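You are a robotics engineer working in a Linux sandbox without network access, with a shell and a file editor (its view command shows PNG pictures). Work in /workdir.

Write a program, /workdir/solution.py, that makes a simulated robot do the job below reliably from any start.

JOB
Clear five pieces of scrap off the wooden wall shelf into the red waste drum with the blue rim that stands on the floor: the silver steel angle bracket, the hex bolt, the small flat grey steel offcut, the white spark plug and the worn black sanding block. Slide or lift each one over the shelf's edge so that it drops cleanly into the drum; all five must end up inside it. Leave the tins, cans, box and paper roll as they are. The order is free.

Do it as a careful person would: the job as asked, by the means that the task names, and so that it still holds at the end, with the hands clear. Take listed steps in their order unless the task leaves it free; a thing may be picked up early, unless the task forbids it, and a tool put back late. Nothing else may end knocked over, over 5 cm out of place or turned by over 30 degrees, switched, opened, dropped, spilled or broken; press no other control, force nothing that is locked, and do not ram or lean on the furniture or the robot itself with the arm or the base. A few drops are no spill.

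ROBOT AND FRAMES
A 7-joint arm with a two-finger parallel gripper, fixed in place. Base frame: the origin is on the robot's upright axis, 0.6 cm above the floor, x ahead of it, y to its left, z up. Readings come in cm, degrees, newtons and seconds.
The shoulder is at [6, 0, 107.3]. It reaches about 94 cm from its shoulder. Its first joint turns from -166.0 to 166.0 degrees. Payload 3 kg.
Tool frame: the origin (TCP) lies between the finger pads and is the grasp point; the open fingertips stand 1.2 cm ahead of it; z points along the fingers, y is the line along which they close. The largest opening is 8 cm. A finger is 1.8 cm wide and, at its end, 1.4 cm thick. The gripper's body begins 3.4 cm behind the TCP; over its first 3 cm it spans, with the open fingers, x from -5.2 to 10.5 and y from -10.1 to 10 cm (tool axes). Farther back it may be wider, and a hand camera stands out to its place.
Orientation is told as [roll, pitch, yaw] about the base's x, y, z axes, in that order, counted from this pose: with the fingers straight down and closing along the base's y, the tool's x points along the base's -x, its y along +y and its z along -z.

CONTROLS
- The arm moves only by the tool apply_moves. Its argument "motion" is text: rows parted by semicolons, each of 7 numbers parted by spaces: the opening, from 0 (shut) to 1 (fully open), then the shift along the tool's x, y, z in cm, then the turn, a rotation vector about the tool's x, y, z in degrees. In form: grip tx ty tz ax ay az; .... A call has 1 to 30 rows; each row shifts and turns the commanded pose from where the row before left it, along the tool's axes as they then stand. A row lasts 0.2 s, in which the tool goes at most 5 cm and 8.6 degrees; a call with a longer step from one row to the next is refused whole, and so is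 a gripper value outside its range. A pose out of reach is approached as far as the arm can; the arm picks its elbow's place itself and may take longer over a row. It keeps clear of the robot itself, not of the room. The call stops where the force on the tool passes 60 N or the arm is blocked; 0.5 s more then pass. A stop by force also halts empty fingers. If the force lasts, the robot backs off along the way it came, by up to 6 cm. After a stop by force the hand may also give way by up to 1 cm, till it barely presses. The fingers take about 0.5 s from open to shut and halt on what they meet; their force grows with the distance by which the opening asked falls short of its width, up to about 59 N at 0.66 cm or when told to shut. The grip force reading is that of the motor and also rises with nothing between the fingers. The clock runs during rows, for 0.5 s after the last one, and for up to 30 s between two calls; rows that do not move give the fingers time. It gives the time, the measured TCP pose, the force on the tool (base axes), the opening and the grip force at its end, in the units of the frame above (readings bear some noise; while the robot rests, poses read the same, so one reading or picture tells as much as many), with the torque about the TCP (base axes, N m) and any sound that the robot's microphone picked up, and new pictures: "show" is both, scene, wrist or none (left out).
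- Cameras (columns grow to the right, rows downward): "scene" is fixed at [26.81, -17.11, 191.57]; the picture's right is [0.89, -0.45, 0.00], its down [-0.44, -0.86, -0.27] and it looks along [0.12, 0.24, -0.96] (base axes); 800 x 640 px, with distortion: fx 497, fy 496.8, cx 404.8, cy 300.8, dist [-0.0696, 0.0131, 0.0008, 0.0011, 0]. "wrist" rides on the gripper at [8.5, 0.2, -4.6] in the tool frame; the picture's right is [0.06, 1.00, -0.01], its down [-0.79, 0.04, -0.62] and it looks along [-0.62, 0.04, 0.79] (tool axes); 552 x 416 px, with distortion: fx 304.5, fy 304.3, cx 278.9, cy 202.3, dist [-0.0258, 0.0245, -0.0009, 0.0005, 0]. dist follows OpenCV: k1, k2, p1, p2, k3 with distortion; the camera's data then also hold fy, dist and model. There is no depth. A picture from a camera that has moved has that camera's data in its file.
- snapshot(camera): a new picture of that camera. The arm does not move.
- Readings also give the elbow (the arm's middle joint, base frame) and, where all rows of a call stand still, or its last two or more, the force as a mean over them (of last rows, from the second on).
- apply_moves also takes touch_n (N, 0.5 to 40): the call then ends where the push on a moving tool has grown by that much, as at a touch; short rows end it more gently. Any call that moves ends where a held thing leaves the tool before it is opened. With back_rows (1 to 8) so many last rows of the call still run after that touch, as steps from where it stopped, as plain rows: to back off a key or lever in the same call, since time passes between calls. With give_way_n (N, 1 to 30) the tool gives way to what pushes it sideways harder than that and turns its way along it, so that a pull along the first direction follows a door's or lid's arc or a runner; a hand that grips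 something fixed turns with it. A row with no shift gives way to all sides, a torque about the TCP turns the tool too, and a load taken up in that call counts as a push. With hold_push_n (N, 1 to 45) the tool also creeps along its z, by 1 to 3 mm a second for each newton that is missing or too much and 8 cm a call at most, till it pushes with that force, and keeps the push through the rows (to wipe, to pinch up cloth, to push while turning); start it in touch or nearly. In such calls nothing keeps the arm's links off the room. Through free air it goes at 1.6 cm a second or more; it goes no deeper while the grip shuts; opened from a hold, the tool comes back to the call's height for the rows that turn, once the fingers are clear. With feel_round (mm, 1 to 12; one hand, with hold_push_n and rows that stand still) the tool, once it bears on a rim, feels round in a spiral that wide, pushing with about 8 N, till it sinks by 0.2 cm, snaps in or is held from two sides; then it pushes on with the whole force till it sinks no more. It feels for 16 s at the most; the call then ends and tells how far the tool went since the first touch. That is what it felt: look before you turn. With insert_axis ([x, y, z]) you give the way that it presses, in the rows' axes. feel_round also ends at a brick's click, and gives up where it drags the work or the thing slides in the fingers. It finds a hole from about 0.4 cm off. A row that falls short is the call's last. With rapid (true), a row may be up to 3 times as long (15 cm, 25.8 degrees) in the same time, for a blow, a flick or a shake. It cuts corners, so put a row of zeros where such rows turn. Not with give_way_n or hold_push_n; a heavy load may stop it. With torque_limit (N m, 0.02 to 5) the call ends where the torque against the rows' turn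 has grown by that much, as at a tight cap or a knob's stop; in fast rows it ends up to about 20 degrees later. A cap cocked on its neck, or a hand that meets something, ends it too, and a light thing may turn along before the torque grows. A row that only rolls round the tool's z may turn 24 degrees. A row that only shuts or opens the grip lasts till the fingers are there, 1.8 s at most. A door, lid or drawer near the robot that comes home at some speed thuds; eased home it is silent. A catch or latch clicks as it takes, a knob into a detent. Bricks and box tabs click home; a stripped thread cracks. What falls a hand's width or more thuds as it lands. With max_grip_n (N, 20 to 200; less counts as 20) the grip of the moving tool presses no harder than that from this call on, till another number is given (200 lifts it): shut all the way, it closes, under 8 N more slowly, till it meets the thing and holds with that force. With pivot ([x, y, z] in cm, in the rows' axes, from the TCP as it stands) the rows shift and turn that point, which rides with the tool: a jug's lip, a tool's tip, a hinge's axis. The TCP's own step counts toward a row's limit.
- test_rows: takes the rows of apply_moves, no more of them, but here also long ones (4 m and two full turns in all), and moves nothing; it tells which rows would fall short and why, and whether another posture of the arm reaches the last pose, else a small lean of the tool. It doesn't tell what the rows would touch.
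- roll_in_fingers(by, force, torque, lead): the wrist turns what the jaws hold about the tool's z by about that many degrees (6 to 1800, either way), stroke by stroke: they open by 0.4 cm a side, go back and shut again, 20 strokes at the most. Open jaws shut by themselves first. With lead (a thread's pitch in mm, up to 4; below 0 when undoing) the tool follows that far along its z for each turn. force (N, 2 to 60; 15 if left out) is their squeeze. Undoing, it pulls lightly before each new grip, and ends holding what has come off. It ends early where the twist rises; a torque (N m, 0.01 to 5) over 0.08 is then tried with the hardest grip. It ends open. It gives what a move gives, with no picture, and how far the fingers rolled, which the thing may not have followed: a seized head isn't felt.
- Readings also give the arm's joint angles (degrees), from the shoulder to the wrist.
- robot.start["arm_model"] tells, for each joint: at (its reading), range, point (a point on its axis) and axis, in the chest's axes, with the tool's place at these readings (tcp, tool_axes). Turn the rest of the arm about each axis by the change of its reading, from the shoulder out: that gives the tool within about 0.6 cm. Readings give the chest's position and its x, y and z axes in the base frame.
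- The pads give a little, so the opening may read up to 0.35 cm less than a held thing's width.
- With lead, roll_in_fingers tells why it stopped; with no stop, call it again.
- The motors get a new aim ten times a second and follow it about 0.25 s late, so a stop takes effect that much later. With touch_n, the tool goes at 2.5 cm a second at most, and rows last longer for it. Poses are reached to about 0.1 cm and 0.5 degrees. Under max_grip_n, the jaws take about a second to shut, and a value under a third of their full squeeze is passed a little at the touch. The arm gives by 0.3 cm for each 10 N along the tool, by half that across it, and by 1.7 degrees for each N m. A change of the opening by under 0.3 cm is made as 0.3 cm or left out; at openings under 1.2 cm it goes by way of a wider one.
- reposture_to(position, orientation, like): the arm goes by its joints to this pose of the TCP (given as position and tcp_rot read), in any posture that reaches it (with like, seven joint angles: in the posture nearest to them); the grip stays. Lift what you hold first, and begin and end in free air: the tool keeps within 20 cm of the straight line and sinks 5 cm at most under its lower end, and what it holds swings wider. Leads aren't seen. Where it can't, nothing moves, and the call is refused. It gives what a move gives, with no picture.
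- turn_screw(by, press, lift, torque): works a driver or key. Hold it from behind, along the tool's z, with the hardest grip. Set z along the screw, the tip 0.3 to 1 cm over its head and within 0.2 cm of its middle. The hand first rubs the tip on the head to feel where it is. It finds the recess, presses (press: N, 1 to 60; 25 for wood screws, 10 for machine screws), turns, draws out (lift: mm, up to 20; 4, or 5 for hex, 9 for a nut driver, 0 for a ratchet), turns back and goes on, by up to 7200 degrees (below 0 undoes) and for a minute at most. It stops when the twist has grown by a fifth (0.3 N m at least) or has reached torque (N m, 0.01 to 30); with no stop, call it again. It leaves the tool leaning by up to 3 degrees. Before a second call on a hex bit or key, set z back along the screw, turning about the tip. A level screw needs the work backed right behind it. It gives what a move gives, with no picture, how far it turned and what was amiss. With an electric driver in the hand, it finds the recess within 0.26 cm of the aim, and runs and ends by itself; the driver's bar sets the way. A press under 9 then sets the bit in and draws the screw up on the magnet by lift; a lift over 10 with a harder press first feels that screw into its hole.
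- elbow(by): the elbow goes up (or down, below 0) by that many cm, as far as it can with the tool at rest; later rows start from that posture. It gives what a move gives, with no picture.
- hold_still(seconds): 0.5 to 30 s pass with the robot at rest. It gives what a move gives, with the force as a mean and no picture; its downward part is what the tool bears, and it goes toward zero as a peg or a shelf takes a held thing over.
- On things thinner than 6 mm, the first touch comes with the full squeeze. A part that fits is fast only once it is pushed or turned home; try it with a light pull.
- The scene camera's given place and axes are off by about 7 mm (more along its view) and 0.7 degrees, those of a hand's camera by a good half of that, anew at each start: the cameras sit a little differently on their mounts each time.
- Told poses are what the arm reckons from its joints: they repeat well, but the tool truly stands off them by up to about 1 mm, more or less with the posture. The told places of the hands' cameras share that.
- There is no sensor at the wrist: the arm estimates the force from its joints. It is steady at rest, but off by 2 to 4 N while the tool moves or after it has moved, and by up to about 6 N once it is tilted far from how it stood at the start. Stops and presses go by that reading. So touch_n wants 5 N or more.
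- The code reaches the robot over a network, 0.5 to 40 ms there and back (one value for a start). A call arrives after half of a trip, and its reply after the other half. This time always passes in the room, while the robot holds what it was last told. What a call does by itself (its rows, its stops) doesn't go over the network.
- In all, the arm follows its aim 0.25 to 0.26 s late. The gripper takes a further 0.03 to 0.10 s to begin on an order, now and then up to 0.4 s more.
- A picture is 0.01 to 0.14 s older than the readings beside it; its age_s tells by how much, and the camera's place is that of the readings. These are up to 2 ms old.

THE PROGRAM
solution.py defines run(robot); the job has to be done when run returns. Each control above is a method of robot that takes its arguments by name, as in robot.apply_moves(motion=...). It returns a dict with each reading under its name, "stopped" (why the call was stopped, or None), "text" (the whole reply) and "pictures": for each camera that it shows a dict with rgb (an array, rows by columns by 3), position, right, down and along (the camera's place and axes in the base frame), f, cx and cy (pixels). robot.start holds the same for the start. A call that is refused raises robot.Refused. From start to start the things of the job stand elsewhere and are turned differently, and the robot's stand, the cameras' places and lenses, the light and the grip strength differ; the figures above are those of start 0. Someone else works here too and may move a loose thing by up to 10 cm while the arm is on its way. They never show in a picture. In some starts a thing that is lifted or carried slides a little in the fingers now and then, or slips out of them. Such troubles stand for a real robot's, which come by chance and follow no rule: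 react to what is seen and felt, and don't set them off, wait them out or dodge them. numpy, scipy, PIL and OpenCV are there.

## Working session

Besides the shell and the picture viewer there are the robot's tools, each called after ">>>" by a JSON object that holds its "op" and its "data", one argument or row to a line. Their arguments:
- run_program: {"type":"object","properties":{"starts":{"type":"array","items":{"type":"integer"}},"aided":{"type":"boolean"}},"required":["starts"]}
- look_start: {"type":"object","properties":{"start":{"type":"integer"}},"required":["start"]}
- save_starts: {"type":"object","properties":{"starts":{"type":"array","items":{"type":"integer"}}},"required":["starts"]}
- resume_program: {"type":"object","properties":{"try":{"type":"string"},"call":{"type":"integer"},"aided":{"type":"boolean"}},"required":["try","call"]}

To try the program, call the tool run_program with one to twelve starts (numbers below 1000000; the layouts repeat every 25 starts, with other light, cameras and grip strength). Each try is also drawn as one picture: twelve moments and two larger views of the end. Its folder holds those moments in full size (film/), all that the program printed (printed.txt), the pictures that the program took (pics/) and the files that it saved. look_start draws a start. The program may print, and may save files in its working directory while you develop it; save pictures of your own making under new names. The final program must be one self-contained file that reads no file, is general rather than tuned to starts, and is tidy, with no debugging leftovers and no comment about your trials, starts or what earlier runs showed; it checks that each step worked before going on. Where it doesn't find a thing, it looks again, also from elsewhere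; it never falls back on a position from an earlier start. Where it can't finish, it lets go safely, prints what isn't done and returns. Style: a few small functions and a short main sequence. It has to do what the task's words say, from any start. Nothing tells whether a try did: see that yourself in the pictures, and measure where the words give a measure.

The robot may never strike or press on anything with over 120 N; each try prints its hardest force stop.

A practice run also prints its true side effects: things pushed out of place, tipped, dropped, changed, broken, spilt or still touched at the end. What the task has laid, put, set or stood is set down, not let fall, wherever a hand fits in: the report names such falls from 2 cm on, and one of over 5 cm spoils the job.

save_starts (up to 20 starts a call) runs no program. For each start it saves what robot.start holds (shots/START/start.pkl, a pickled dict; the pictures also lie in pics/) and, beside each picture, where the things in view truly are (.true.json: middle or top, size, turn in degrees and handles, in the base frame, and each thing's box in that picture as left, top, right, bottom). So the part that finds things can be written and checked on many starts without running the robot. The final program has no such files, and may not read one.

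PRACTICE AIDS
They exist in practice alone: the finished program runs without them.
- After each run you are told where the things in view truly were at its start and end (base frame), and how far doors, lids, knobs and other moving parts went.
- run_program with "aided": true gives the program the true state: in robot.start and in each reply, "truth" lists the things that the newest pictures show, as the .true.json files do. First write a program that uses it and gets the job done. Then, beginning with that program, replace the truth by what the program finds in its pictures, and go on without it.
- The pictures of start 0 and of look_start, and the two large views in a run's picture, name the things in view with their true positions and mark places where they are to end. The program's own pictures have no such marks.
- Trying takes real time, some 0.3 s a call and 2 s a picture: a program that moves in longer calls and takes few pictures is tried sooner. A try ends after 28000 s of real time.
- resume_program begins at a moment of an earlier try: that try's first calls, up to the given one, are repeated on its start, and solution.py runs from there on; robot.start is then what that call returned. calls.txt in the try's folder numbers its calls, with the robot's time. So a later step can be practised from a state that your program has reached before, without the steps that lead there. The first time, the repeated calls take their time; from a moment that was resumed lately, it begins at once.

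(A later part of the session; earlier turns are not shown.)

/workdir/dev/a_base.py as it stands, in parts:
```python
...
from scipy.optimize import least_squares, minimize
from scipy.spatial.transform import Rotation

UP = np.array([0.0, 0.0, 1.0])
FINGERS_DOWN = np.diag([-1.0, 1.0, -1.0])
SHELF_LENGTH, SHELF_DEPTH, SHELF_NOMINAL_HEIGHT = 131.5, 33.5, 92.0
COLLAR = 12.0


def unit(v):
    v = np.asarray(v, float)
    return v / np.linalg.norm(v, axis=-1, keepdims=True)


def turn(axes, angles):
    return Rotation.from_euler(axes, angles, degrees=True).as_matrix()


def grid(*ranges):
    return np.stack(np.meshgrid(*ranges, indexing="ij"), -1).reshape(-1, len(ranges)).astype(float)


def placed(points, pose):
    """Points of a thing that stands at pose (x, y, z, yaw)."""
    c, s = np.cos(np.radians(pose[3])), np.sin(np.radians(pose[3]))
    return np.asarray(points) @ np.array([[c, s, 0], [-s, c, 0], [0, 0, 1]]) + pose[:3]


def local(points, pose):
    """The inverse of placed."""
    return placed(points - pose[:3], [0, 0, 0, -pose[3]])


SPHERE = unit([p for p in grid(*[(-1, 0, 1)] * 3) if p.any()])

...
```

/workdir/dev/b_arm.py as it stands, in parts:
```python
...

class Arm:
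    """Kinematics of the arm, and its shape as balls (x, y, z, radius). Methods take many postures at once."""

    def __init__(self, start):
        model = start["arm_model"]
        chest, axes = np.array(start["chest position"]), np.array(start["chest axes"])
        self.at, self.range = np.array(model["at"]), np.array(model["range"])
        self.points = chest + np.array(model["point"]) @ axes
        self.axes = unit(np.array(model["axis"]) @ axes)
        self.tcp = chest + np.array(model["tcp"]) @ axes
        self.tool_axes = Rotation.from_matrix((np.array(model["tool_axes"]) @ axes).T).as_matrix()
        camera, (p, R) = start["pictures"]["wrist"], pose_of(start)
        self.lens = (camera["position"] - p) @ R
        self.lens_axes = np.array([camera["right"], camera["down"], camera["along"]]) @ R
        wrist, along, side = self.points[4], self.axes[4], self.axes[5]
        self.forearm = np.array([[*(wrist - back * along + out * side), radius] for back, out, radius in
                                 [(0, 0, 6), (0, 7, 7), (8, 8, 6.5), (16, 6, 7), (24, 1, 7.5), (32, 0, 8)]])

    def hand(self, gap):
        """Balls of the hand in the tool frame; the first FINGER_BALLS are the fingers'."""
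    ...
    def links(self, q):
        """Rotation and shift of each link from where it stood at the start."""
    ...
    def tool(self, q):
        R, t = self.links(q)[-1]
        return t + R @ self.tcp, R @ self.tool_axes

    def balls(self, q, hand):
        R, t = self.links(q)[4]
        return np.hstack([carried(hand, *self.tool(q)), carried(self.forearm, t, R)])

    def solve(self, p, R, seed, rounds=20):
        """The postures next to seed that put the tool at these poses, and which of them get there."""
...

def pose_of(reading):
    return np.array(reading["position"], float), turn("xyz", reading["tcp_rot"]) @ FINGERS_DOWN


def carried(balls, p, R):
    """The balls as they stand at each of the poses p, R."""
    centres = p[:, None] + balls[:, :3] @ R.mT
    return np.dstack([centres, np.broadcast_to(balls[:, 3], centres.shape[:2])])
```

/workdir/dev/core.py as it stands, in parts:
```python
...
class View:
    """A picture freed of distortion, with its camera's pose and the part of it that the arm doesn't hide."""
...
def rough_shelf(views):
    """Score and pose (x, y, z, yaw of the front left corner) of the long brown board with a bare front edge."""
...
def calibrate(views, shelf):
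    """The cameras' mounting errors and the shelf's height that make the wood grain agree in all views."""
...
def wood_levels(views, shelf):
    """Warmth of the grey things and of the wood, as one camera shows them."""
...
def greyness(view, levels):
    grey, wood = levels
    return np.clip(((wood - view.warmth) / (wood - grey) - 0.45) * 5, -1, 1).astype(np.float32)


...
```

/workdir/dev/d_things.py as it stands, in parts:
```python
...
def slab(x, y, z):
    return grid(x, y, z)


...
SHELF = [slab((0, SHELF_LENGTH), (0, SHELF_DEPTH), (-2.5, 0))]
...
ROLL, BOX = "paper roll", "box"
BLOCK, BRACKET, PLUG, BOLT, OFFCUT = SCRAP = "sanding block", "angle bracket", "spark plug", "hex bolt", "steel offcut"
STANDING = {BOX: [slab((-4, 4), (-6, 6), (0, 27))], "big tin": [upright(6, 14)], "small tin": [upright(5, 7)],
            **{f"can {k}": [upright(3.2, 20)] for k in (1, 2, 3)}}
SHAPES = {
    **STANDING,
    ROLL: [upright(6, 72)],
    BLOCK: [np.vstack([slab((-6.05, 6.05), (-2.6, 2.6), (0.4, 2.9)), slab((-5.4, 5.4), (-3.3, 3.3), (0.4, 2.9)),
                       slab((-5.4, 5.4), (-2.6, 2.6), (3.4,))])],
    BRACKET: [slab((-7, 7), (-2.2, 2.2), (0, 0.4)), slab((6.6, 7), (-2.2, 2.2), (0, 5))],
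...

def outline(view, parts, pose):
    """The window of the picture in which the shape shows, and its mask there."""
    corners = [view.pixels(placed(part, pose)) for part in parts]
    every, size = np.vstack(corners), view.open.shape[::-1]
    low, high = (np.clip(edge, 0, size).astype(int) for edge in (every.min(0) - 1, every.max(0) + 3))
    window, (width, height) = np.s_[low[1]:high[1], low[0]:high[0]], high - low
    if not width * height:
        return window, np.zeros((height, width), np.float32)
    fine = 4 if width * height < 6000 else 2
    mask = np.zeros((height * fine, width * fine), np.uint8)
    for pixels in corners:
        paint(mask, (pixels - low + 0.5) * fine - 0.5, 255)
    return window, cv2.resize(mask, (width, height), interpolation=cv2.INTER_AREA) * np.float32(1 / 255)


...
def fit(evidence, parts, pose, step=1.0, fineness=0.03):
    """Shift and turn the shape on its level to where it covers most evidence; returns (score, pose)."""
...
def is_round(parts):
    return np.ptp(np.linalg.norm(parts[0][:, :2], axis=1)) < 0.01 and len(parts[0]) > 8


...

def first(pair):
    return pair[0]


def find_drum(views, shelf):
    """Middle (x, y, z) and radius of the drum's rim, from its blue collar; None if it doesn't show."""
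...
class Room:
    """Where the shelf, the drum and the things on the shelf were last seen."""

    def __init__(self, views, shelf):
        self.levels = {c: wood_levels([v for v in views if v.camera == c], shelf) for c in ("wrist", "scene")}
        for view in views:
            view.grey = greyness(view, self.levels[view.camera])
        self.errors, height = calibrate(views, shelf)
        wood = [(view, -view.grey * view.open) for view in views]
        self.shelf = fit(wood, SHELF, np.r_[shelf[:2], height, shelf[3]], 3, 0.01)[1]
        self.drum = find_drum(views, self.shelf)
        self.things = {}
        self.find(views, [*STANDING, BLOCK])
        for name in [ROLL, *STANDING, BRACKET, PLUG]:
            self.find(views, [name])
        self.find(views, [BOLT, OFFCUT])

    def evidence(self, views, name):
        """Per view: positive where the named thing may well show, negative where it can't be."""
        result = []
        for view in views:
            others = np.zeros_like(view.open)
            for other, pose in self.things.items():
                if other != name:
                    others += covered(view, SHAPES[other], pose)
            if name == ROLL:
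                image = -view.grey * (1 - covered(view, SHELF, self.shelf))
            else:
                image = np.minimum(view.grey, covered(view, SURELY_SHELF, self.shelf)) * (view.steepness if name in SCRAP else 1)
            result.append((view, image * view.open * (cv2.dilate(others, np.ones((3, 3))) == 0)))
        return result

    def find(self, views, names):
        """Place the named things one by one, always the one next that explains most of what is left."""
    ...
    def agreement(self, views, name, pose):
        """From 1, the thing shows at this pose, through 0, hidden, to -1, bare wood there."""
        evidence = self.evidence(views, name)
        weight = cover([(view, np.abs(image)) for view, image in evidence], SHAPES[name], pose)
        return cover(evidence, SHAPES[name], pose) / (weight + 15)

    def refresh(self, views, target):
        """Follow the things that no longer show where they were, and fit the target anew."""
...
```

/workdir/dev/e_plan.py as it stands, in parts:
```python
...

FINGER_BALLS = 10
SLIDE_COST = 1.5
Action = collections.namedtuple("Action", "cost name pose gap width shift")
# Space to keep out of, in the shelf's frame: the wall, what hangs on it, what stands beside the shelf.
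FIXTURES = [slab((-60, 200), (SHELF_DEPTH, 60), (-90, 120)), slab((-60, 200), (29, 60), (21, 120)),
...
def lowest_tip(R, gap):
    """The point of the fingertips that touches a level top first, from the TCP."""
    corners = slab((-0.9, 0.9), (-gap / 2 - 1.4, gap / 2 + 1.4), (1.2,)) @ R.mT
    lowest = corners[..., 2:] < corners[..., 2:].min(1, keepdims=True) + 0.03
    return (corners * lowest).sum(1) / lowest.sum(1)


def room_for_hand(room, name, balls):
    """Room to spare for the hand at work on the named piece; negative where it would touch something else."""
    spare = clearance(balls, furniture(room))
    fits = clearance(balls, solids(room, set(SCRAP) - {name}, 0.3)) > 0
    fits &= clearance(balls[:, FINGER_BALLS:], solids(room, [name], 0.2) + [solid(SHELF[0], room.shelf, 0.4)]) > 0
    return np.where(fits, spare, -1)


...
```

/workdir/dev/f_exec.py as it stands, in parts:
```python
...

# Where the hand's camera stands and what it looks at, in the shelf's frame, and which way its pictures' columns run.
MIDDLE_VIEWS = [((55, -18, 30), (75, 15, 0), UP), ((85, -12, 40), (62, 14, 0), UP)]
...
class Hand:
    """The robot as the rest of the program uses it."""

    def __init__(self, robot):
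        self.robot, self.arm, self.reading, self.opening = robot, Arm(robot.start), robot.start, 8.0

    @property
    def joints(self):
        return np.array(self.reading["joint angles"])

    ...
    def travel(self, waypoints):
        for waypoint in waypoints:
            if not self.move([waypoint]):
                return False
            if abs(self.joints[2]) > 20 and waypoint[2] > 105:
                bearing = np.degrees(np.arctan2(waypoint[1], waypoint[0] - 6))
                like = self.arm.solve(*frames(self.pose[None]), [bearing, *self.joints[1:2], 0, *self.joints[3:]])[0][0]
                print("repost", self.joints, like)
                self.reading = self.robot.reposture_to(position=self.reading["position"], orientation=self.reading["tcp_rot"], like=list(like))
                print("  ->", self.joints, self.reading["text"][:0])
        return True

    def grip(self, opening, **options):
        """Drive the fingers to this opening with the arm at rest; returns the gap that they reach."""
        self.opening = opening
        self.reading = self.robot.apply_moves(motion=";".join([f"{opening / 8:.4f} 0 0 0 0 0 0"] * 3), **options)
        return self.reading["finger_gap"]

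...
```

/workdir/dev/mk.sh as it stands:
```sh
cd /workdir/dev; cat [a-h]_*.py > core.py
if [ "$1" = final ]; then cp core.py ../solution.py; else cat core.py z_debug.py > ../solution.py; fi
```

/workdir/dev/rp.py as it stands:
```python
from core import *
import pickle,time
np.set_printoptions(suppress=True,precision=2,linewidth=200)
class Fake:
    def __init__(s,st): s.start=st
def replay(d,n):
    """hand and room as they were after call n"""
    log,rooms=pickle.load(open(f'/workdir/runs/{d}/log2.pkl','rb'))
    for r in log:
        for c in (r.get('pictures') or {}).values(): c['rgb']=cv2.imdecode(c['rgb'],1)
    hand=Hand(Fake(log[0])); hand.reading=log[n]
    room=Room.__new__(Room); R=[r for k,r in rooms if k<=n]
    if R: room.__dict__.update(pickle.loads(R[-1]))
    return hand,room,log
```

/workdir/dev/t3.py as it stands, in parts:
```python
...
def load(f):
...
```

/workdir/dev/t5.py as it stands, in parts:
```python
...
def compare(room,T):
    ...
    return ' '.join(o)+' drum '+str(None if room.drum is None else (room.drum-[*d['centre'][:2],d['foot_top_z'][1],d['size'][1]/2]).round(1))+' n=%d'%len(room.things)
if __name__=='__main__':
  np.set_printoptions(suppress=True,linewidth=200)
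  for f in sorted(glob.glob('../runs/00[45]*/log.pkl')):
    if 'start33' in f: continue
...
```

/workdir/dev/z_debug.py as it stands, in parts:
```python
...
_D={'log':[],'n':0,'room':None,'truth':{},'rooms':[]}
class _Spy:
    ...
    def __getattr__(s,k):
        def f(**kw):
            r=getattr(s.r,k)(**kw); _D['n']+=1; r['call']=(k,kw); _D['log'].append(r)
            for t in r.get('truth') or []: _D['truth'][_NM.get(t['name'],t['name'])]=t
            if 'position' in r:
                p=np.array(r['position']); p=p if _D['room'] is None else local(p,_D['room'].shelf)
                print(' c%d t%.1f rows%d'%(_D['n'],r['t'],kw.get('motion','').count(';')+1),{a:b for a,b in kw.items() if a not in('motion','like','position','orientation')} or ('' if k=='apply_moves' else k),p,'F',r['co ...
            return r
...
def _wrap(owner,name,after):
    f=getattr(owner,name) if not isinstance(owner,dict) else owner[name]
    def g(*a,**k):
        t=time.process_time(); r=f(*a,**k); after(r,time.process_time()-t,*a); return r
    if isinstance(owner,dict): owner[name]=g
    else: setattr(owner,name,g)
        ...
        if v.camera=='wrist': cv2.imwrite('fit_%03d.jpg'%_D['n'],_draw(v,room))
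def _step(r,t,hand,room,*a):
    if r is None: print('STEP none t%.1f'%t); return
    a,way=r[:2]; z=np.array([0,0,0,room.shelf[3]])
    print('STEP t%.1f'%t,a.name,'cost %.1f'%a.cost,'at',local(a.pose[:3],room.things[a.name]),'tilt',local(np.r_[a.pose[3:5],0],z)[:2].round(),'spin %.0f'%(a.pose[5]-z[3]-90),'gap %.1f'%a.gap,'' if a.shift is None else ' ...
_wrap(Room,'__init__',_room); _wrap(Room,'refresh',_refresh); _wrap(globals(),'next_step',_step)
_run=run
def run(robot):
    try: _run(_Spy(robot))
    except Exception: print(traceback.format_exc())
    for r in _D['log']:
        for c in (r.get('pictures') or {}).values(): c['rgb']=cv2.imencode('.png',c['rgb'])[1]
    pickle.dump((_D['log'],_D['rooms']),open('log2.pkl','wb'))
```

View /workdir/pics/sheet.png

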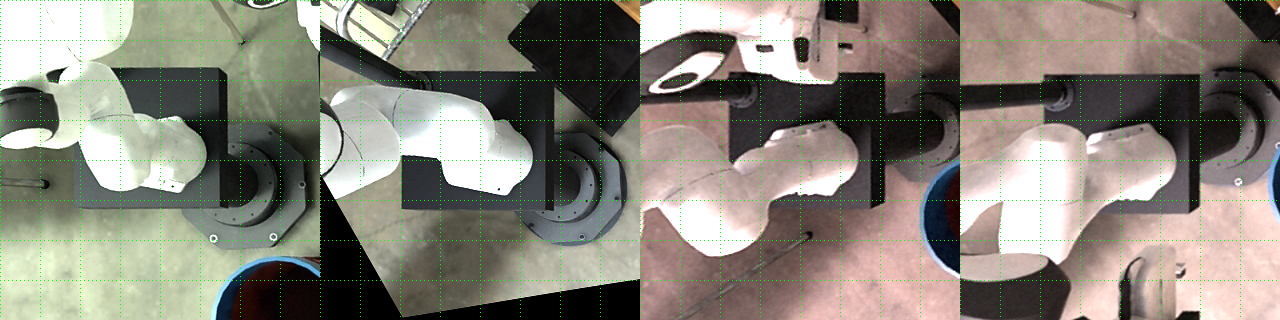

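```bash
cd /workdir/dev; mkdir -p old; cp [a-h]_*.py z_debug.py old/; rm f_exec.py e_plan.py
python3 - <<'EOF'
s=open('a_base.py').read()
s=s.replace("from scipy.spatial.transform import Rotation\n","from scipy.sparse import csr_matrix\nfrom scipy.sparse.csgraph import dijkstra\nfrom scipy.spatial import KDTree\nfrom scipy.spatial.transform import Rotation\n")
s=s.replace("COLLAR = 12.0\n","COLLAR = 12.0\nRANDOM = np.random.default_rng(0)\n")
s=s.replace("SPHERE = unit","def bearing(points):\n    return np.degrees(np.arctan2(points[..., 1], points[..., 0]))\n\n\ndef first(pair):\n    return pair[0]\n\n\nSPHERE = unit")
open('a_base.py','w').write(s)

s=open('b_arm.py').read()
s=s.replace('''class Arm:''','''FINGER_BALLS = 10


class Arm:''')
s=s.replace('''(24, 1, 7.5), (32, 0, 8)]])
''','''(24, 1, 7.5), (32, 0, 8)]])
        self.elbow = np.array([[*(self.points[3] + out * self.axes[3]), 8] for out in (-5, 5)])
''')
s=s.replace('''        R, t = self.links(q)[4]
        return np.hstack([carried(hand, *self.tool(q)), carried(self.forearm, t, R)])
''','''        *_, (E, e), (F, f), _, (R, t) = self.links(q)
        return np.hstack([carried(hand, t + R @ self.tcp, R @ self.tool_axes), carried(self.forearm, f, F), carried(self.elbow, e, E)])
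''')
s=s.replace('''

def pose_of''','''
    def postures(self, p, R):
        """The postures with the elbow up for these poses, and which of them are within easy reach."""
        seed = np.tile([0.0, 0, 0, 110, 0, 70, 0], (len(p), 1))
        seed[:, 0] = bearing(p - self.points[0])
        spin = bearing(np.c_[R[:, 1, 1] - R[:, 0, 0], -R[:, 1, 0] - R[:, 0, 1]])
        seed[:, 6] = (seed[:, 0] - spin - self.range[6].mean() + 180) % 360 - 180 + self.range[6].mean()
        unwound = np.abs(seed[:, 6] - self.range[6].mean()) < 150
        q, there = self.solve(p, R, seed)
        return q, there & unwound & (q[:, 3] > 40)


def pose_of''')
open('b_arm.py','w').write(s)

s=open('d_things.py').read()
s=s.replace("def first(pair):\n    return pair[0]\n\n\n","")
open('d_things.py','w').write(s)
EOF
cat > e_route.py <<'EOF'
# ---------------------------------------------------------------- keeping clear, and finding ways

# Space to keep out of, in the shelf's frame: the wall, what hangs on it, what stands beside the shelf.
WALL = slab((-60, 200), (SHELF_DEPTH, 60), (-90, 120))
FIXTURES = [WALL, slab((-60, 200), (29, 60), (21, 120)), slab((-60, 200), (19, 60), (46, 120)),
            slab((97, 114), (21.5, 60), (26, 50)), slab((133, 200), (17, 60), (-90, 120)),
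            slab((143, 200), (-80, 60), (-90, 120)), slab((-60, 35), (-80, 0), (-90, -6))]
# Where things may stand as long as the shelf has not been looked over.
UNSEEN = [slab((-25, 155), (-2, 40), (-3, 27)), slab((100, 155), (10, 40), (0, 73)), slab((-60, 200), (-99, 40), (-90, 0))]
# In the base frame: the robot's stand, its shoulder, and the height of the scene camera.
OWN_SPACE = [slab((-21, 17), (-13, 23), (0, 75)), slab((-2, 14), (-9, 9), (0, 110)), slab((-99, 120), (-99, 120), (174, 200))]
# How far a degree of each joint moves the hand, in cm.
STRIDE = np.array([1.0, 0.9, 0.7, 0.7, 0.35, 0.4, 0.2])


def solid(corners, pose, margin, rounded=False):
    """An upright box with rounded sides: (pose of its middle, half sizes, radius, distance to keep)."""
    half = np.ptp(corners, axis=0) / 2
    radius = half[0] * rounded
    return np.r_[placed(corners.min(0) + half, pose), pose[3]], half - [radius, radius, 0], radius, margin


def solids(room, names, margin):
    return [solid(part, room.things[name], margin + 0.5 * (name == ROLL), is_round(SHAPES[name]))
            for name in names if name in room.things for part in SHAPES[name]]


def furniture(room):
    """All that must not be touched at all."""
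    result = solids(room, [*STANDING, ROLL], 0.2) + [solid(box, np.zeros(4), 0) for box in OWN_SPACE]
    result += [solid(box, room.shelf, 0.2) for box in FIXTURES + ([] if room.things else UNSEEN)]
    if room.drum is not None:
        x, y, height, radius = room.drum
        stave = slab((radius - 2, radius), (-radius / 5, radius / 5), (0, height))
        result += [solid(stave, [x, y, 0, yaw], 0.7) for yaw in np.arange(0, 360, 22.5)]
    return result


def everything(room):
    return furniture(room) + solids(room, room.pieces, 0.2) + [solid(SHELF[0], room.shelf, 0.2)]


def clearance(balls, obstacles):
    """For each set of balls, the least room to spare towards the obstacles (up to 6 cm); negative if they don't fit."""
    least = np.full(balls.shape[:-1], 6, np.float32)
    px, py, pz, size = np.ascontiguousarray(np.moveaxis(balls, -1, 0), np.float32)
    bounds = slab(*[((axis - size).min(), (axis + size).max()) for axis in (px, py, pz)])
    for pose, half, radius, margin in obstacles:
        corners = local(bounds, pose)
        if (np.maximum(corners.min(0), -corners.max(0)) - half).max() < radius + 6:
            cx, cy, cz, hx, hy, hz, radius, margin, c, s = np.float32([*pose[:3], *half, radius, margin, *turn("z", pose[3])[:2, 0]])
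            x, y, z = np.abs((px - cx) * c + (py - cy) * s) - hx, np.abs((py - cy) * c - (px - cx) * s) - hy, np.abs(pz - cz) - hz
            least = np.minimum(least, corner_distance(corner_distance(x, y) - radius, z) - size - margin)
    return least.min(-1).astype(float)


def corner_distance(x, y):
    """Signed distance to the quarter plane of negative x and y."""
    return np.sqrt(np.maximum(x, 0) ** 2 + np.maximum(y, 0) ** 2) + np.minimum(np.maximum(x, y), 0)


def tightness(spare):
    return np.where(spare > 0, 5 * np.exp(-np.abs(spare)), np.inf)


def piece_balls(name, pose):
    """The piece as small balls."""
    points = np.vstack([a + share * (b - a) for share in (0, 1, 0.2, 0.4, 0.6, 0.8)
                        for part in SHAPES[name] for a, b in itertools.combinations(part, 2)])
    points = points[np.unique(np.round(points / np.ptp(points, axis=0) * [5, 2, 1.2]), axis=0, return_index=True)[1]]
    return np.c_[placed(points, pose), np.full(len(points), 0.2)]


def hazard(room, points):
    """How likely a thing that falls from these points ends neither on the shelf nor in the drum."""
    u, v, w = local(points, room.shelf).T
    inside = np.minimum(v, np.minimum(u, SHELF_LENGTH - u))
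    off_shelf = np.where(w > 0, np.clip(1 - inside / (4 + w.clip(0) / 3), 0, 1) + w / 80, 1)
    off_drum = (np.linalg.norm(points[:, :2] - room.drum[:2], axis=1) - room.drum[3] + 6) / 5
    return np.minimum(off_shelf, off_drum).clip(0, 1)


class Router:
    """Finds ways of straight legs in joint space; load is the middle of a held piece in the tool frame."""

    def __init__(self, room, arm, balls, load=None):
        self.room, self.arm, self.balls, self.load = room, arm, balls, load
        self.obstacles = everything(room)

    def spare(self, q):
        return clearance(self.arm.balls(q, self.balls), self.obstacles)

    def toll(self, q):
        """The cost of a centimetre at these postures. A way may begin too close to something."""
        slack = self.slack * np.exp(-np.linalg.norm((q - self.start) * STRIDE, axis=1) / 15)
        cost = 1 + 3 * tightness((self.spare(q) + slack) / 1.3)
        if self.load is not None:
            p, R = self.arm.tool(q)
            cost += 15 * hazard(self.room, p + R @ self.load)
        return cost

    def leg(self, a, b):
        length = np.linalg.norm((b - a) * STRIDE)
        q = np.linspace(a, b, int(length / 1.5) + 3)
        p = self.arm.tool(q)[0]
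        if p[:, 2].min() < min(p[0, 2], p[-1, 2]) - 3 or np.linalg.norm(p - np.linspace(p[0], p[-1], len(p)), axis=1).max() > 14:
            return np.inf
        toll = self.toll(q)
        return length * toll.mean() + 4 * toll[-1]

    def scatter(self, start, end, count):
        """Postures about the two ends and all over the space between them."""
        q = start + RANDOM.uniform(-0.5, 1.5, (count, 1)).clip(0, 1) * (end - start)
        p, R = self.arm.tool(q)
        u = local(p, self.room.shelf)[:, 0]
        spots = p + RANDOM.normal(size=p.shape) * RANDOM.choice([2, 5, 12], (count, 1))
        spots[::2] = placed(RANDOM.uniform([u.min() - 12, -28, 3], [u.max() + 12, 14, 42], spots[::2].shape), self.room.shelf)
        q[:, [0, 6]] += (bearing(spots) - bearing(p))[:, None]
        return self.arm.solve(spots, R, q, 6)[0]

    def chain(self, start, end, count):
        """The cheapest chain of short, free legs through scattered postures, or None."""
        q = np.vstack([start, end, self.scatter(start, end, count)])
        toll = self.toll(q)
        free = np.isfinite(toll)
        if not free[:2].all() or free.sum() < 20:
            return None
        q, toll = q[free], toll[free]
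        apart, near = KDTree(q * STRIDE).query(q * STRIDE, 16)
        graph = csr_matrix(((apart * (toll[:, None] + toll[near]) / 2).ravel(), near.ravel(), np.arange(0, near.size + 1, 16)))
        graph, checked = graph.maximum(graph.T), {}
        for _ in range(60):
            before, path = dijkstra(graph, indices=1, return_predecessors=True)[1], [0]
            while before[path[-1]] >= 0:
                path.append(before[path[-1]])
            for a, b in set(itertools.pairwise(path)) - set(checked):
                checked[a, b] = self.leg(q[a], q[b]) < np.inf
                if not checked[a, b]:
                    graph[a, b] = graph[b, a] = np.inf
            if all(map(checked.get, itertools.pairwise(path))):
                return q[path] if len(path) > 1 else None
        return None

    def way(self, start, end):
        """The postures to go through, or None."""
        self.start, self.slack = start, max(0, 0.2 - self.spare(start[None])[0])
        for count in (3000, 9000):
            q = self.chain(start, end, count)
            if q is not None:
                best = [(0, [])]
                for last in q[1:]:
                    best.append(min(((cost + self.leg(a, last), [*way, last]) for a, (cost, way) in zip(q, best)), key=first))
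                return best[-1][1]
        return None


EOF
cat > f_plan.py <<'EOF'
# ---------------------------------------------------------------- what to do with a piece

TAKE, DRAG, PUSH = "take", "drag", "push"
Action = collections.namedtuple("Action", "cost name kind p R gap width shift")
# Where a piece may be held: x along it, height of the fingertips, turn of the jaws, width, cost.
HOLDS = {
    BLOCK: [(x, z, 0, 6.7, abs(x) / 3 + z / 3) for x in (0, -1.5, 1.5, -3, 3, -4.4, 4.4) for z in (0.6, 1.4)],
    BRACKET: [(x, 0, 0, 4.4, 0.3 + abs(x - 1.7) / 3) for x in (-5.8, -4.5, -3, -1, 1, 3)]
    + [(6.8, 2, 0, 4.4, 1.5), (6.8, 2.6, 90, 0.4, 0.5)],
    PLUG: [(1.05, 0, 0, 1.8, 0), (-1.2, 0, 0, 1.1, 0.6), (-2.5, 0, 0, 1.1, 1.2), (3.3, 0, 0, 1.2, 1)],
    BOLT: [(-0.5, 0, 0, 1.2, 0), (-1.3, 0, 0, 1.2, 0.8)],
    OFFCUT: [(x, 0, 0, 2.0, abs(x + 0.3)) for x in (-1.6, -0.3, 1)],
}
SKEWS = {BLOCK: (0, -7, 7), BRACKET: (0, -10, 10), PLUG: (0, -15, 15, -30, 30), BOLT: (0, -20, 20), OFFCUT: (0, -12, 12, -24, 24)}
# Where a fingertip may bear on a piece to drag it, or stand beside it to push it.
SPOTS = {
    (BLOCK, DRAG): grid((0, -2.5, 2.5, -4.6, 4.6), (0, -1.8, 1.8), (3.4,)),
    (BLOCK, PUSH): np.vstack([grid((-8.3, 8.3), (0, -2, 2), (1.5,)), grid((0, -2, 2), (-5.5, 5.5), (1.5,))]),
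    (BRACKET, DRAG): grid((-6, -4, -1, 2, 4.5), (0,), (0.4,)),
    (PLUG, DRAG): np.array([(1.05, 0, 1.6), (-1, 0, 1.25), (-2.5, 0, 1.15)]),
    (BOLT, DRAG): np.array([(-0.8, 0, 1.4)]),
    (OFFCUT, DRAG): grid((-1.6, -0.3, 1), (0,), (0.3,)),
}


def lowest_tip(R, gap):
    """The point of the fingertips that touches a level top first, from the TCP."""
    corners = slab((-0.9, 0.9), (-gap / 2 - 1.4, gap / 2 + 1.4), (1.2,)) @ R.mT
    lowest = corners[..., 2:] < corners[..., 2:].min(-2, keepdims=True) + 0.03
    return (corners * lowest).sum(-2) / lowest.sum(-2)


def room_for_hand(room, name, balls):
    """Room to spare for the hand at work on the named piece; negative where it would touch something else."""
    fits = clearance(balls, solids(room, set(room.pieces) - {name}, 0.3)) > 0
    fits &= clearance(balls[:, FINGER_BALLS:], [solid(SHELF[0], room.shelf, 0.4)]) > 0
    return np.where(fits, clearance(balls, furniture(room)), -1)


def off_piece(room, name, balls):
    """Whether nothing of the hand is in the piece's way, but for the fingertips."""
    parts = solids(room, [name], 0)
    return (clearance(balls[:, FINGER_BALLS:], parts) > 0.2) & (clearance(balls[:, :FINGER_BALLS] + [0, 0, 0.4, 0], parts) > 0)


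def grasps(room, arm, name):
    """The ways to take the piece where it lies."""
    pose, found = room.things[name], []
    for (across, width), holds in itertools.groupby(HOLDS[name], lambda hold: hold[2:4]):
        holds = np.array(list(holds))
        for skew in SKEWS[piece_of(name)]:
            gap = min(8, (width + 1.8 * np.sin(np.radians(abs(skew)))) / np.cos(np.radians(skew)) + 1.8)
            index, flip, lean = grid(range(len(holds)), (0, 180), np.arange(-56, 57, 7)).T
            x, z, _, _, cost = holds[index.astype(int)].T
            R = turn("yz", np.c_[lean, pose[3] + across + skew + flip]) @ FINGERS_DOWN
            p = placed(np.c_[x, 0 * x, z], pose) - lowest_tip(R, gap) * [0.5, 0.5, 1]
            balls = carried(arm.hand(gap), p, R)
            cost = cost + abs(skew) / 15 + (lean / 35) ** 2 + tightness(room_for_hand(room, name, balls) * off_piece(room, name, balls))
            found += [Action(cost[k], name, TAKE, p[k], R[k], gap, width, np.zeros(3)) for k in np.flatnonzero(cost < np.inf)]
    return found


def better_places(room, arm, name):
    """Straight shifts that bring the piece to where it is easier to take, as (cost, shift): the best of each heading."""
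    pose, found = room.things[name], {}
    others = solids(room, set(room.things) - {name}, 0.5) + [solid(WALL, room.shelf, 0)]
    piece = piece_balls(name, pose)
    for heading, length in grid(np.arange(-210, 31, 20), (3, 6, 10, 15)):
        shift = placed([length, 0, 0], [0, 0, 0, room.shelf[3] + heading])
        spare = clearance(piece + np.linspace(0, 1, 12)[:, None, None] * np.r_[shift, 0], others)
        u, v, _ = local(pose[:3] + shift, room.shelf)
        if spare.min() >= min(0, spare[0] - 0.05) and 4 < u < SHELF_LENGTH - 4 and v > 3 + np.ptp(np.vstack(SHAPES[name])[:, 0]) / 5:
            room.things[name] = pose + np.r_[shift, 0]
            ease = min([action.cost for action in grasps(room, arm, name)] + [8 + v / 5 - spare[-1] / 2])
            room.things[name] = pose
            cost = ease + length / 12 + np.exp(-spare[1:]).mean() + np.exp(-spare[-1] / 3)
            if cost < min([np.inf] + [other for (way, _), (other, _) in found.items() if way == heading]):
                found[heading, length] = cost, shift
    return sorted(found.values(), key=first)[:14]


def slides(room, arm, name):
    """The ways to draw the piece out with the shut fingers, or with one finger of the open hand."""
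    pose, places, found = room.things[name], better_places(room, arm, name), []
    for kind, gap in itertools.product((DRAG, PUSH), (0, 8)):
        if (name, kind) not in SPOTS:
            continue
        side, lean, spin = RANDOM.uniform([-20, -52, 0], [20, 32, 360], (5000, 3)).T
        spots = placed(RANDOM.choice(SPOTS[name, kind], len(side)), pose)
        R = turn("xyz", np.c_[side, lean, spin]) @ FINGERS_DOWN
        tips = R @ [0, 0, 1.2] + R[:, :, 1] * -np.sign(R[:, 2:, 1]) * (gap / 2 + (0.9 if gap or kind == DRAG else 0))
        p = spots - np.c_[tips[:, :2], lowest_tip(R, gap)[:, 2]]
        balls = carried(arm.hand(gap), p, R)
        spare = room_for_hand(room, name, balls) * off_piece(room, name, balls)
        cost = 1.5 + gap / 8 + (kind == PUSH) + (lean / 40) ** 2 + np.abs(side) / 20
        best = np.argsort(cost + tightness(spare))[:250]
        for ease, shift in places:
            along = [room_for_hand(room, name, balls[best] + np.r_[shift * share, 0]) for share in np.linspace(0.125, 1, 8)]
            ahead, aside, _ = local(pose[:3] - spots[best], [0, 0, 0, bearing(shift)]).T
            lever = np.abs(aside) / 4 if kind == DRAG else np.where(ahead > 2 * np.abs(aside), np.abs(aside), np.inf)
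            total = cost[best] + ease + lever + tightness(np.min([spare[best], *along], axis=0))
            found += [Action(c, name, kind, p[k], R[k], gap, None, shift) for c, k in zip(total, best) if c < np.inf]
    return found


def approach(room, arm, action):
    """Two points through which the hand comes in to the action's place, and its posture at the first; None if it can't."""
    balls, obstacles = arm.hand(action.gap), everything(room)
    back, front, across = -action.R[:, 2], turn("z", room.shelf[3]) @ [0, -1, 0], action.R[:, 1] * [1, 1, 0]
    ways = np.array([back, UP, back + UP, back + front / 2, UP + front / 2, UP + front, UP + 2 * front])
    outer, inner = (way / way[:, 2:] for way in (ways, ways - np.outer(ways @ across, across)))
    beside = np.vstack(SHAPES[action.name])
    beside = beside[np.linalg.norm(placed(beside, room.things[action.name]) - action.p, axis=1) < 7]
    rise = np.clip(room.shelf[2] + beside[:, 2].max(initial=0) + 2 - action.p[2], 1, 4.5)
    aboves = np.repeat(action.p + inner * rise, len(outer), 0)
    hovers = aboves + np.tile(outer * (5.5 - rise), (len(inner), 1))
    points = np.concatenate([np.linspace(aboves, action.p, 3, endpoint=False), np.linspace(hovers, aboves, 4, endpoint=False)])
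    spare = clearance(carried(balls, points.reshape(-1, 3), action.R[None]), furniture(room) + solids(room, set(room.pieces) - {action.name}, 0.1))
    cost = tightness(spare).reshape(len(points), -1).mean(0) + np.linalg.norm(hovers - action.p - 5.5 * back, axis=1) / 20
    cost += tightness(clearance(carried(balls, hovers, action.R[None]), obstacles)) / 2
    hover, above = hovers[cost.argmin()], aboves[cost.argmin()]
    q, there = arm.postures(np.array([hover, action.p, action.p + action.shift]), np.array([action.R] * 3))
    if cost.min() < np.inf and there.all() and clearance(arm.balls(q, balls[:0]), obstacles).min() > 0.5:
        return hover, above, q[0]
    return None


def releases(router):
    """Ways down into the drum, deepest first: the posture above it, and the point at which to let go."""
    room, arm = router.room, router.arm
    count, heights = 400, np.arange(16, -24, -3.0)
    spread = RANDOM.uniform(0, 1, (count, 1))
    tilt = Rotation.from_rotvec(RANDOM.normal(size=(count, 3)) * [20, 20, 0] * spread, degrees=True).as_matrix()
    R = tilt @ turn("z", RANDOM.uniform(0, 360, (count, 1))) @ FINGERS_DOWN
    entry = room.drum[:3] + RANDOM.normal(size=(count, 3)) * [8, 8, 0] * spread
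    p = entry[:, None] + R[:, None, :, 2] / R[:, None, 2:, 2] * heights[:, None]
    p, R = p.reshape(-1, 3), np.repeat(R, len(heights), 0)
    q, there = arm.postures(p, R)
    spare = np.minimum.accumulate(np.where(there, router.spare(q) - 1, -1).reshape(count, -1), axis=1)
    piece = p + R @ router.load
    risk = hazard(room, piece).reshape(count, -1)
    cost = piece[:, 2].reshape(count, -1) / 3 + tightness(spare) + 10 * risk[:, :1] + np.where(risk > 0, np.inf, 0)
    q, p = q.reshape(count, -1, 7), p.reshape(count, -1, 3)
    return [(cost[k].min(), q[k, 0], p[k, cost[k].argmin()]) for k in range(count) if cost[k].min() < np.inf]


EOF
cat > g_hand.py <<'EOF'
# ---------------------------------------------------------------- moving and looking

# Where the hand's camera stands, what it looks at, and what is up for it, in the shelf's frame.
INWARD = (0, 1, 0)
MIDDLE_STATIONS = [((55, -18, 30), (75, 15, 0), UP), ((85, -12, 40), (62, 14, 0), UP)]
OUTER_STATIONS = [((45, -12, 38), (28, 14, 0), INWARD), ((16, -14, 32), (36, 15, 0), UP),
                  ((90, -18, 28), (108, 14, 0), UP), ((118, -12, 34), (102, 14, 0), INWARD),
                  ((95, -30, 35), (105, -20, -35), INWARD)]


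class Hand:
    """The robot as the rest of the program uses it."""

    def __init__(self, robot):
        self.robot, self.arm, self.reading, self.opening = robot, Arm(robot.start), robot.start, 8.0

    @property
    def position(self):
        return np.array(self.reading["position"], float)

    @property
    def gap(self):
        return self.reading["finger_gap"]

    @property
    def posture(self):
        p, R = pose_of(self.reading)
        return self.arm.solve(p[None], R[None], self.reading["joint angles"])[0][0]

    def send(self, steps, **options):
        rows = (" ".join(f"{x:.4f}" for x in (self.opening / 8, *step)) for step in steps)
        self.reading = self.robot.apply_moves(motion=";".join(rows), **options)
        return not self.reading["stopped"]

    def move(self, point, axes=None, step=1.0, **options):
        """Go straight to the point by step cm a row, turning the tool to the axes; False if it doesn't get there."""
        p, R = pose_of(self.reading)
        twist = Rotation.from_matrix(R.T @ (R if axes is None else axes)).as_rotvec(degrees=True)
        count = int(min(max(np.linalg.norm(point - p) / step, np.linalg.norm(twist) / 4), 29)) + 1
        shifts = Rotation.from_rotvec(-np.outer(range(count), twist) / count, degrees=True).apply((point - p) @ R)
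        return self.send(np.c_[shifts, np.tile(twist, (count, 1))] / count, **options) and np.linalg.norm(self.position - point) < 1

    def travel(self, postures):
        """Go through the postures by the joints; False if the arm is stopped or what it holds is gone."""
        if postures is None:
            return False
        laden = self.holds()
        for q, p, R in zip(postures, *self.arm.tool(np.array(postures))):
            angles = Rotation.from_matrix(R @ FINGERS_DOWN).as_euler("xyz", degrees=True)
            try:
                self.reading = self.robot.reposture_to(position=p.tolist(), orientation=angles.tolist(), like=q.tolist())
            except self.robot.Refused:
                return False
            if self.reading["stopped"] or laden and not self.holds():
                return False
        return True

    def grip(self, opening):
        self.opening = opening
        self.send(np.zeros((3, 6)))

    def holds(self):
        return self.opening == 0 and self.gap > 0.15

    def views(self):
        balls = self.arm.balls(self.posture[None], self.arm.hand(self.gap))[0]
        return [View(camera, picture, balls) for camera, picture in self.reading["pictures"].items()]

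    def look(self, show="both"):
        self.send(np.zeros((2, 6)), show=show)
        return self.views()


def view_from(hand, room, station, show):
    """Pictures from a station, drawn in towards the robot as far as need be; none if the arm can't get there."""
    eye, target, upward = station
    eyes = placed(np.linspace(eye, (70, -15, 42), 20), room.shelf)
    along = unit(placed(target, room.shelf) - eyes)
    right = unit(np.cross(turn("z", room.shelf[3]) @ upward, along))
    R = np.stack([right, np.cross(along, right), along], -1) @ hand.arm.lens_axes
    q, there = hand.arm.postures(eyes - R @ hand.arm.lens, R)
    router = Router(room, hand.arm, hand.arm.hand(hand.gap))
    there &= router.spare(q) > 1.5
    return hand.look(show) if there.any() and hand.travel(router.way(hand.posture, q[there.argmax()])) else []


def tour(hand, room, stations):
    return [view for station, show in zip(stations, itertools.cycle(("wrist", "both"))) for view in view_from(hand, room, station, show)]


def survey(hand):
    score, shelf = rough_shelf([view for view in hand.views() if view.camera == "scene"])
    room = Room(shelf)
    hand.move(hand.position + UP * max(0, shelf[2] + 31 - hand.position[2]), step=2)
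    views = tour(hand, room, MIDDLE_STATIONS)
    room.shelf = rough_shelf(views)[1]
    views += tour(hand, room, OUTER_STATIONS)
    room.learn(views)
    return room


EOF
cat > h_main.py <<'EOF'
# ---------------------------------------------------------------- the job

def effort(hand, actions):
    """How far the hand has to go and turn to each action, in cm."""
    p, R = pose_of(hand.reading)
    turns = Rotation.from_matrix(R.T @ np.array([action.R for action in actions])).magnitude()
    return np.linalg.norm([action.p for action in actions] - (p + 5.5 * R[:, 2]), axis=1) + 12 * turns


def feasible(hand, room, actions, setbacks, limit):
    """The cheapest of the actions that the arm can carry out, with its approach; None if there is none under the limit."""
    actions = [action for action in actions if action.cost + setbacks[action.name, action.kind] < limit]
    if not actions:
        return None
    away = effort(hand, actions)
    cost = [action.cost + setbacks[action.name, action.kind] for action in actions] + np.minimum(away / 8, 1.5) + away / 200
    order = np.argsort(cost)[:1500]
    q, there = hand.arm.postures(np.array([actions[k].p for k in order]), np.array([actions[k].R for k in order]))
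    there &= clearance(hand.arm.balls(q, np.zeros((0, 4))), everything(room)) > 0.5
    for k in order[there][:25]:
        if way_in := approach(room, hand.arm, actions[k]):
            return actions[k], *way_in
    return None


def next_step(hand, room, setbacks):
    takes = [action for name in room.pieces for action in grasps(room, hand.arm, name)]
    return (feasible(hand, room, takes, setbacks, 3.5)
            or feasible(hand, room, takes + [action for name in room.pieces for action in slides(room, hand.arm, name)], setbacks, 30))


def come_down(hand, room, action, above):
    """Bring the fingers to the action's place, by touch if they are to bear there; False if they meet something sooner."""
    bears = action.kind == DRAG or action.p[2] + lowest_tip(action.R, action.gap)[2] < room.shelf[2] + 0.3
    if not all(hand.move(point, action.R, 0.5, touch_n=10) for point in (above, action.p + UP * 0.5 * bears)):
        return False
    if bears:
        hand.move(action.p - UP * 0.6, action.R, 0.1, touch_n=6)
    return True


def plan_carry(hand, room, action, above):
    """The way from the piece's place to above the drum, and the point at which to let go; None if there is none."""
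    pose = room.things.pop(action.name)
    piece = piece_balls(action.name, pose)
    balls = np.vstack([hand.arm.hand(action.width), np.c_[(piece[:, :3] - action.p) @ action.R, piece[:, 3]]])
    router = Router(room, hand.arm, balls, (pose[:3] - action.p) @ action.R)
    room.things[action.name] = pose
    start = hand.arm.solve(above[None], action.R[None], hand.posture)[0][0]
    options = sorted(releases(router), key=lambda option: option[0] + abs(option[1][6] - start[6]) / 150)
    for _, gate, point in options[:3]:
        if way := router.way(start, gate):
            return way, point
    return None


def discard(hand, room, action, hover, above):
    """Take the piece and let it drop into the drum; True if it got there."""
    plan = plan_carry(hand, room, action, above)
    if plan and come_down(hand, room, action, above):
        hand.grip(0)
    if not (hand.holds() and action.width / 2 < hand.gap < action.gap - 0.3):
        hand.grip(action.gap)
        hand.move(above)
        hand.move(hover)
        return False
    way, point = plan
    del room.things[action.name]
    if not (hand.move(above) and hand.holds() and hand.travel(way)):
        return False
    gate = hand.position
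    hand.move(point, touch_n=12)
    hand.grip(8)
    hand.move(gate, step=3)
    return True


def slide(hand, room, action, hover, above):
    if come_down(hand, room, action, above):
        if action.kind == DRAG:
            hand.move(hand.position - UP * 0.3)
        hand.move(hand.position + action.shift, step=0.5, touch_n=20)
    gone = (hand.position - action.p) * [1, 1, 0]
    room.things[action.name] = room.things[action.name] + np.r_[gone, 0]
    hover, above, _ = approach(room, hand.arm, action._replace(p=action.p + gone, shift=np.zeros(3))) or (above + gone, above + gone, None)
    hand.move(above)
    hand.move(hover)


def run(robot):
    hand = Hand(robot)
    room = survey(hand)
    left, setbacks = list(SCRAP), collections.Counter()
    for _ in range(30):
        step = next_step(hand, room, setbacks)
        if step is None:
            break
        action, hover, above, posture = step
        before = room.things[action.name]
        router = Router(room, hand.arm, np.vstack([hand.arm.hand(hand.gap)[:FINGER_BALLS], hand.arm.hand(action.gap)]))
        if np.linalg.norm(hover - hand.position) > 3 or effort(hand, [action._replace(p=hand.position + 5.5 * pose_of(hand.reading)[1][:, 2])])[0] > 3:
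            if not hand.travel(router.way(hand.posture, posture)):
                setbacks[action.name, action.kind] += 2
            hand.opening = action.gap
            room.refresh(hand.look(), action.name)
            continue
        hand.opening = action.gap
        hand.move(hover, action.R)
        if action.kind != TAKE:
            slide(hand, room, action, hover, above)
        elif discard(hand, room, action, hover, above):
            left.remove(action.name)
            continue
        room.refresh(hand.look(), action.name)
        moved = np.linalg.norm((room.things.get(action.name, before) - before)[:2])
        setbacks[action.name, action.kind] += 0.3 if action.kind != TAKE and moved > np.linalg.norm(action.shift) / 3 else 3
    print("not done:", left)
EOF
python3 - <<'EOF'
s=open('d_things.py').read()
a=s.index("    def __init__(self, views, shelf):"); b=s.index("    def evidence(")
s=s[:a]+'''    def __init__(self, shelf):
        self.shelf, self.drum, self.things = shelf, None, {}
        self.levels = self.errors = None

    @property
    def pieces(self):
        return [name for name in self.things if piece_of(name) in SCRAP]

    def learn(self, views):
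        """Settle the cameras, the shelf and all on it from views that cover the shelf."""
        shelf = rough_shelf(views)[1]
        self.levels = {c: wood_levels([v for v in views if v.camera == c], shelf) for c in ("wrist", "scene")}
        for view in views:
            view.grey = greyness(view, self.levels[view.camera])
        self.errors, height = calibrate(views, shelf)
        wood = [(view, -view.grey * view.open) for view in views]
        self.shelf = fit(wood, SHELF, np.r_[shelf[:2], height, shelf[3]], 3, 0.01)[1]
        self.drum = find_drum(views, self.shelf)
        self.find(views, [*STANDING, BLOCK])
        for name in [ROLL, *STANDING]:
            self.find(views, [name])
        self.find(views, [BRACKET, PLUG, BOLT, OFFCUT])

'''+s[b:]
s=s.replace("def outline(view","def piece_of(name):\n    return name.split(\",\")[0]\n\n\ndef outline(view")
open('d_things.py','w').write(s)
s=open('z_debug.py').read()
s=s.replace("_wrap(Room,'__init__',_room)","_wrap(Room,'learn',_room)")
a=s.index("def _step"); b=s.index("_wrap(Room,'learn'")
s=s[:a]+'''def _step(r,t,hand,room,*a):
    if r is None: print('STEP none t%.1f'%t); return
    a=r[0]; z=np.array([0,0,0,room.shelf[3]])
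    print('STEP t%.1f'%t,a.kind,a.name,'cost %.1f'%a.cost,'at',local(a.p,room.things[a.name]).round(1),'z',local(a.R[:,2],z)[:2],'cam %.0f'%bearing(local(a.R[:,0],z)),'gap %.1f'%a.gap,'spare %.1f'%room_for_hand(room,a.name,carried(hand.arm.hand(a.gap),a.p[None],a.R[None]))[0],'' if a.kind==TAKE else 'SHIFT %s'%local(a.shift,z)[:2])
def _way(r,t,ro,start,end):
    if r is None: print('WAY none t%.1f'%t); return
    W=[start,*r]; q=np.vstack([np.linspace(a,b,30) for a,b in zip(W,W[1:])]); p,R=ro.arm.tool(q); o=''
    if ro.load is not None: P=p+R@ro.load; d=np.linalg.norm(np.diff(P,axis=0),axis=1); o='hazard %.0f of %.0f cm'%(d@hazard(ro.room,P[1:]),d.sum())
    print('WAY t%.1f'%t,[tuple(x) for x in local(ro.arm.tool(np.array(W))[0],ro.room.shelf).round().astype(int).tolist()],'spare %.1f'%ro.spare(q).min(),o)
_wrap(Router,'way',_way)
'''+s[b:]
s=s.replace("_NM={","_print=print; _out=open('debug.txt','w')\ndef print(*a):\n    _print(*a,file=_out,flush=True)\n    if not str(a[0]).startswith((' c','STEP','WAY','ROOM','REFRESH')): _print(*a)\n_NM={",1)
s=s.replace("r=getattr(s.r,k)(**kw); _D","""try: r=getattr(s.r,k)(**kw)
            except s.Refused as e: print('REFUSED',k,e); raise
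            for l in r['text'].split('\\n'):
                if 'leant' in l or 'left the tool' in l or 'blocked' in l or 'short' in l: print('! c%d'%(_D['n']+1),l[:90])
            _D""")
open('z_debug.py','w').write(s)
EOF
sh mk.sh
cat > t12.py <<'EOF'
# offline survey test on all logged surveys -> rooms/S.pkl
from rp import *
import glob,sys,os
from t5 import compare,draw
def surveys():
    for f in sorted(glob.glob('../runs/00[45]*/log.pkl')):
        if 'start33' not in f: yield f.split('/')[2],f
    seen=set()
    for f in sorted(glob.glob('../runs/*/log2.pkl'))[::-1]:
        d=f.split('/')[2]
        if d[4:] not in seen: seen.add(d[4:]); yield d,f
def get(d,f):
    if f.endswith('log.pkl'):
        log=pickle.load(open(f,'rb')); hand=Hand(Fake(log[0]))
    else: hand,_,log=replay(d,0)
    views=[]; T={t['name']:t for t in log[0].get('truth') or []}
    for k,r in enumerate([r for r in log[1:] if r.get('pictures')][:7]):
        hand.reading=r; views+=[v for v in hand.views() if v.camera=='wrist' or not f.endswith('log.pkl') or k in(0,5)]
        T.update({t['name']:t for t in r.get('truth') or []})
    return hand,views,T
if __name__=='__main__':
  os.makedirs('rooms',exist_ok=True)
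  for d,f in surveys():
    if len(sys.argv)>1 and not any(d.startswith(a) or d.endswith('start'+a) for a in sys.argv[1:]): continue
    hand,views,T=get(d,f)
    if not T: continue
    room=Room(None); t=time.time(); room.learn(views)
    print(d,'t%.0f'%(time.time()-t),compare(room,T),'| agree',' '.join('%s %.2f'%(n[-4:],a) for n,p in room.things.items() if (a:=room.agreement(views,n,p))<.65),flush=True)
    hand.robot=None; hand.reading={k:v for k,v in hand.reading.items() if k!='pictures'}
    pickle.dump((hand,room,T),open(f'rooms/{d[9:]}.pkl','wb'))
EOF
python3 t12.py
```

```text
004_start3 t11  drum [0.  0.2 1.3 0.8] n=12 | agree 
004_start6 t11 roll 0.6 drum [0.1 0.1 1.8 0.9] n=12 | agree bolt 0.64
005_start1 t11 tin 0.6 3 1.6 drum [-0.1  0.2  1.2  1. ] n=12 | agree 
005_start10 t11  drum [-0.1 -0.2  1.7  0.8] n=12 | agree 
005_start11 t11 3 1.1 roll 0.7 drum [0.2 0.1 1.2 0.9] n=12 | agree 
005_start13 t11 3 0.8 drum [-0.2  0.1  0.7  0.9] n=12 | agree an 3 0.41
005_start14 t11  drum [-0.   0.1  1.1  0.9] n=12 | agree 
005_start15 t11 brac 0.6/0 tin 0.6 roll 0.7 drum [0.4 0.4 2.2 0.7] n=12 | agree 
005_start17 t11 brac 0.8/1 roll 0.5 drum [ 0.2 -0.1  1.4  0.9] n=12 | agree cket 0.65
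005_start25 t12 3 0.7 drum [0.2 0.4 1.4 0.8] n=12 | agree 
005_start37 t10 2 1.2 tin 0.5 3 0.6 roll 0.7 drum [-0.   0.   1.2  0.9] n=12 | agree 
005_start4 t12 roll 1.1 drum [0.1 0.2 1.6 0.8] n=12 | agree 
005_start7 t11 3 1.4 drum [ 0.1 -0.1  1.2  1. ] n=12 | agree fcut 0.58
011_start9 t13  drum [0.2 0.2 1.3 0.9] n=12 | agree 
011_start8 t13  drum [ 0.1 -0.1  1.1  1.1] n=12 | agree 
011_start5 t12 3 1.1 tin 0.5 2 0.5 drum [0.1 0.1 1.7 0.9] n=12 | agree 
011_start3 t13  drum [0.1 0.3 1.6 0.8] n=12 | agree 
011_start2 t13 roll 0.7 drum [0.2 0.4 1.8 0.7] n=12 | agree 
011_start12 t12 3 0.5 drum [0.1 0.3 1.3 0.7] n=12 | agree 
```

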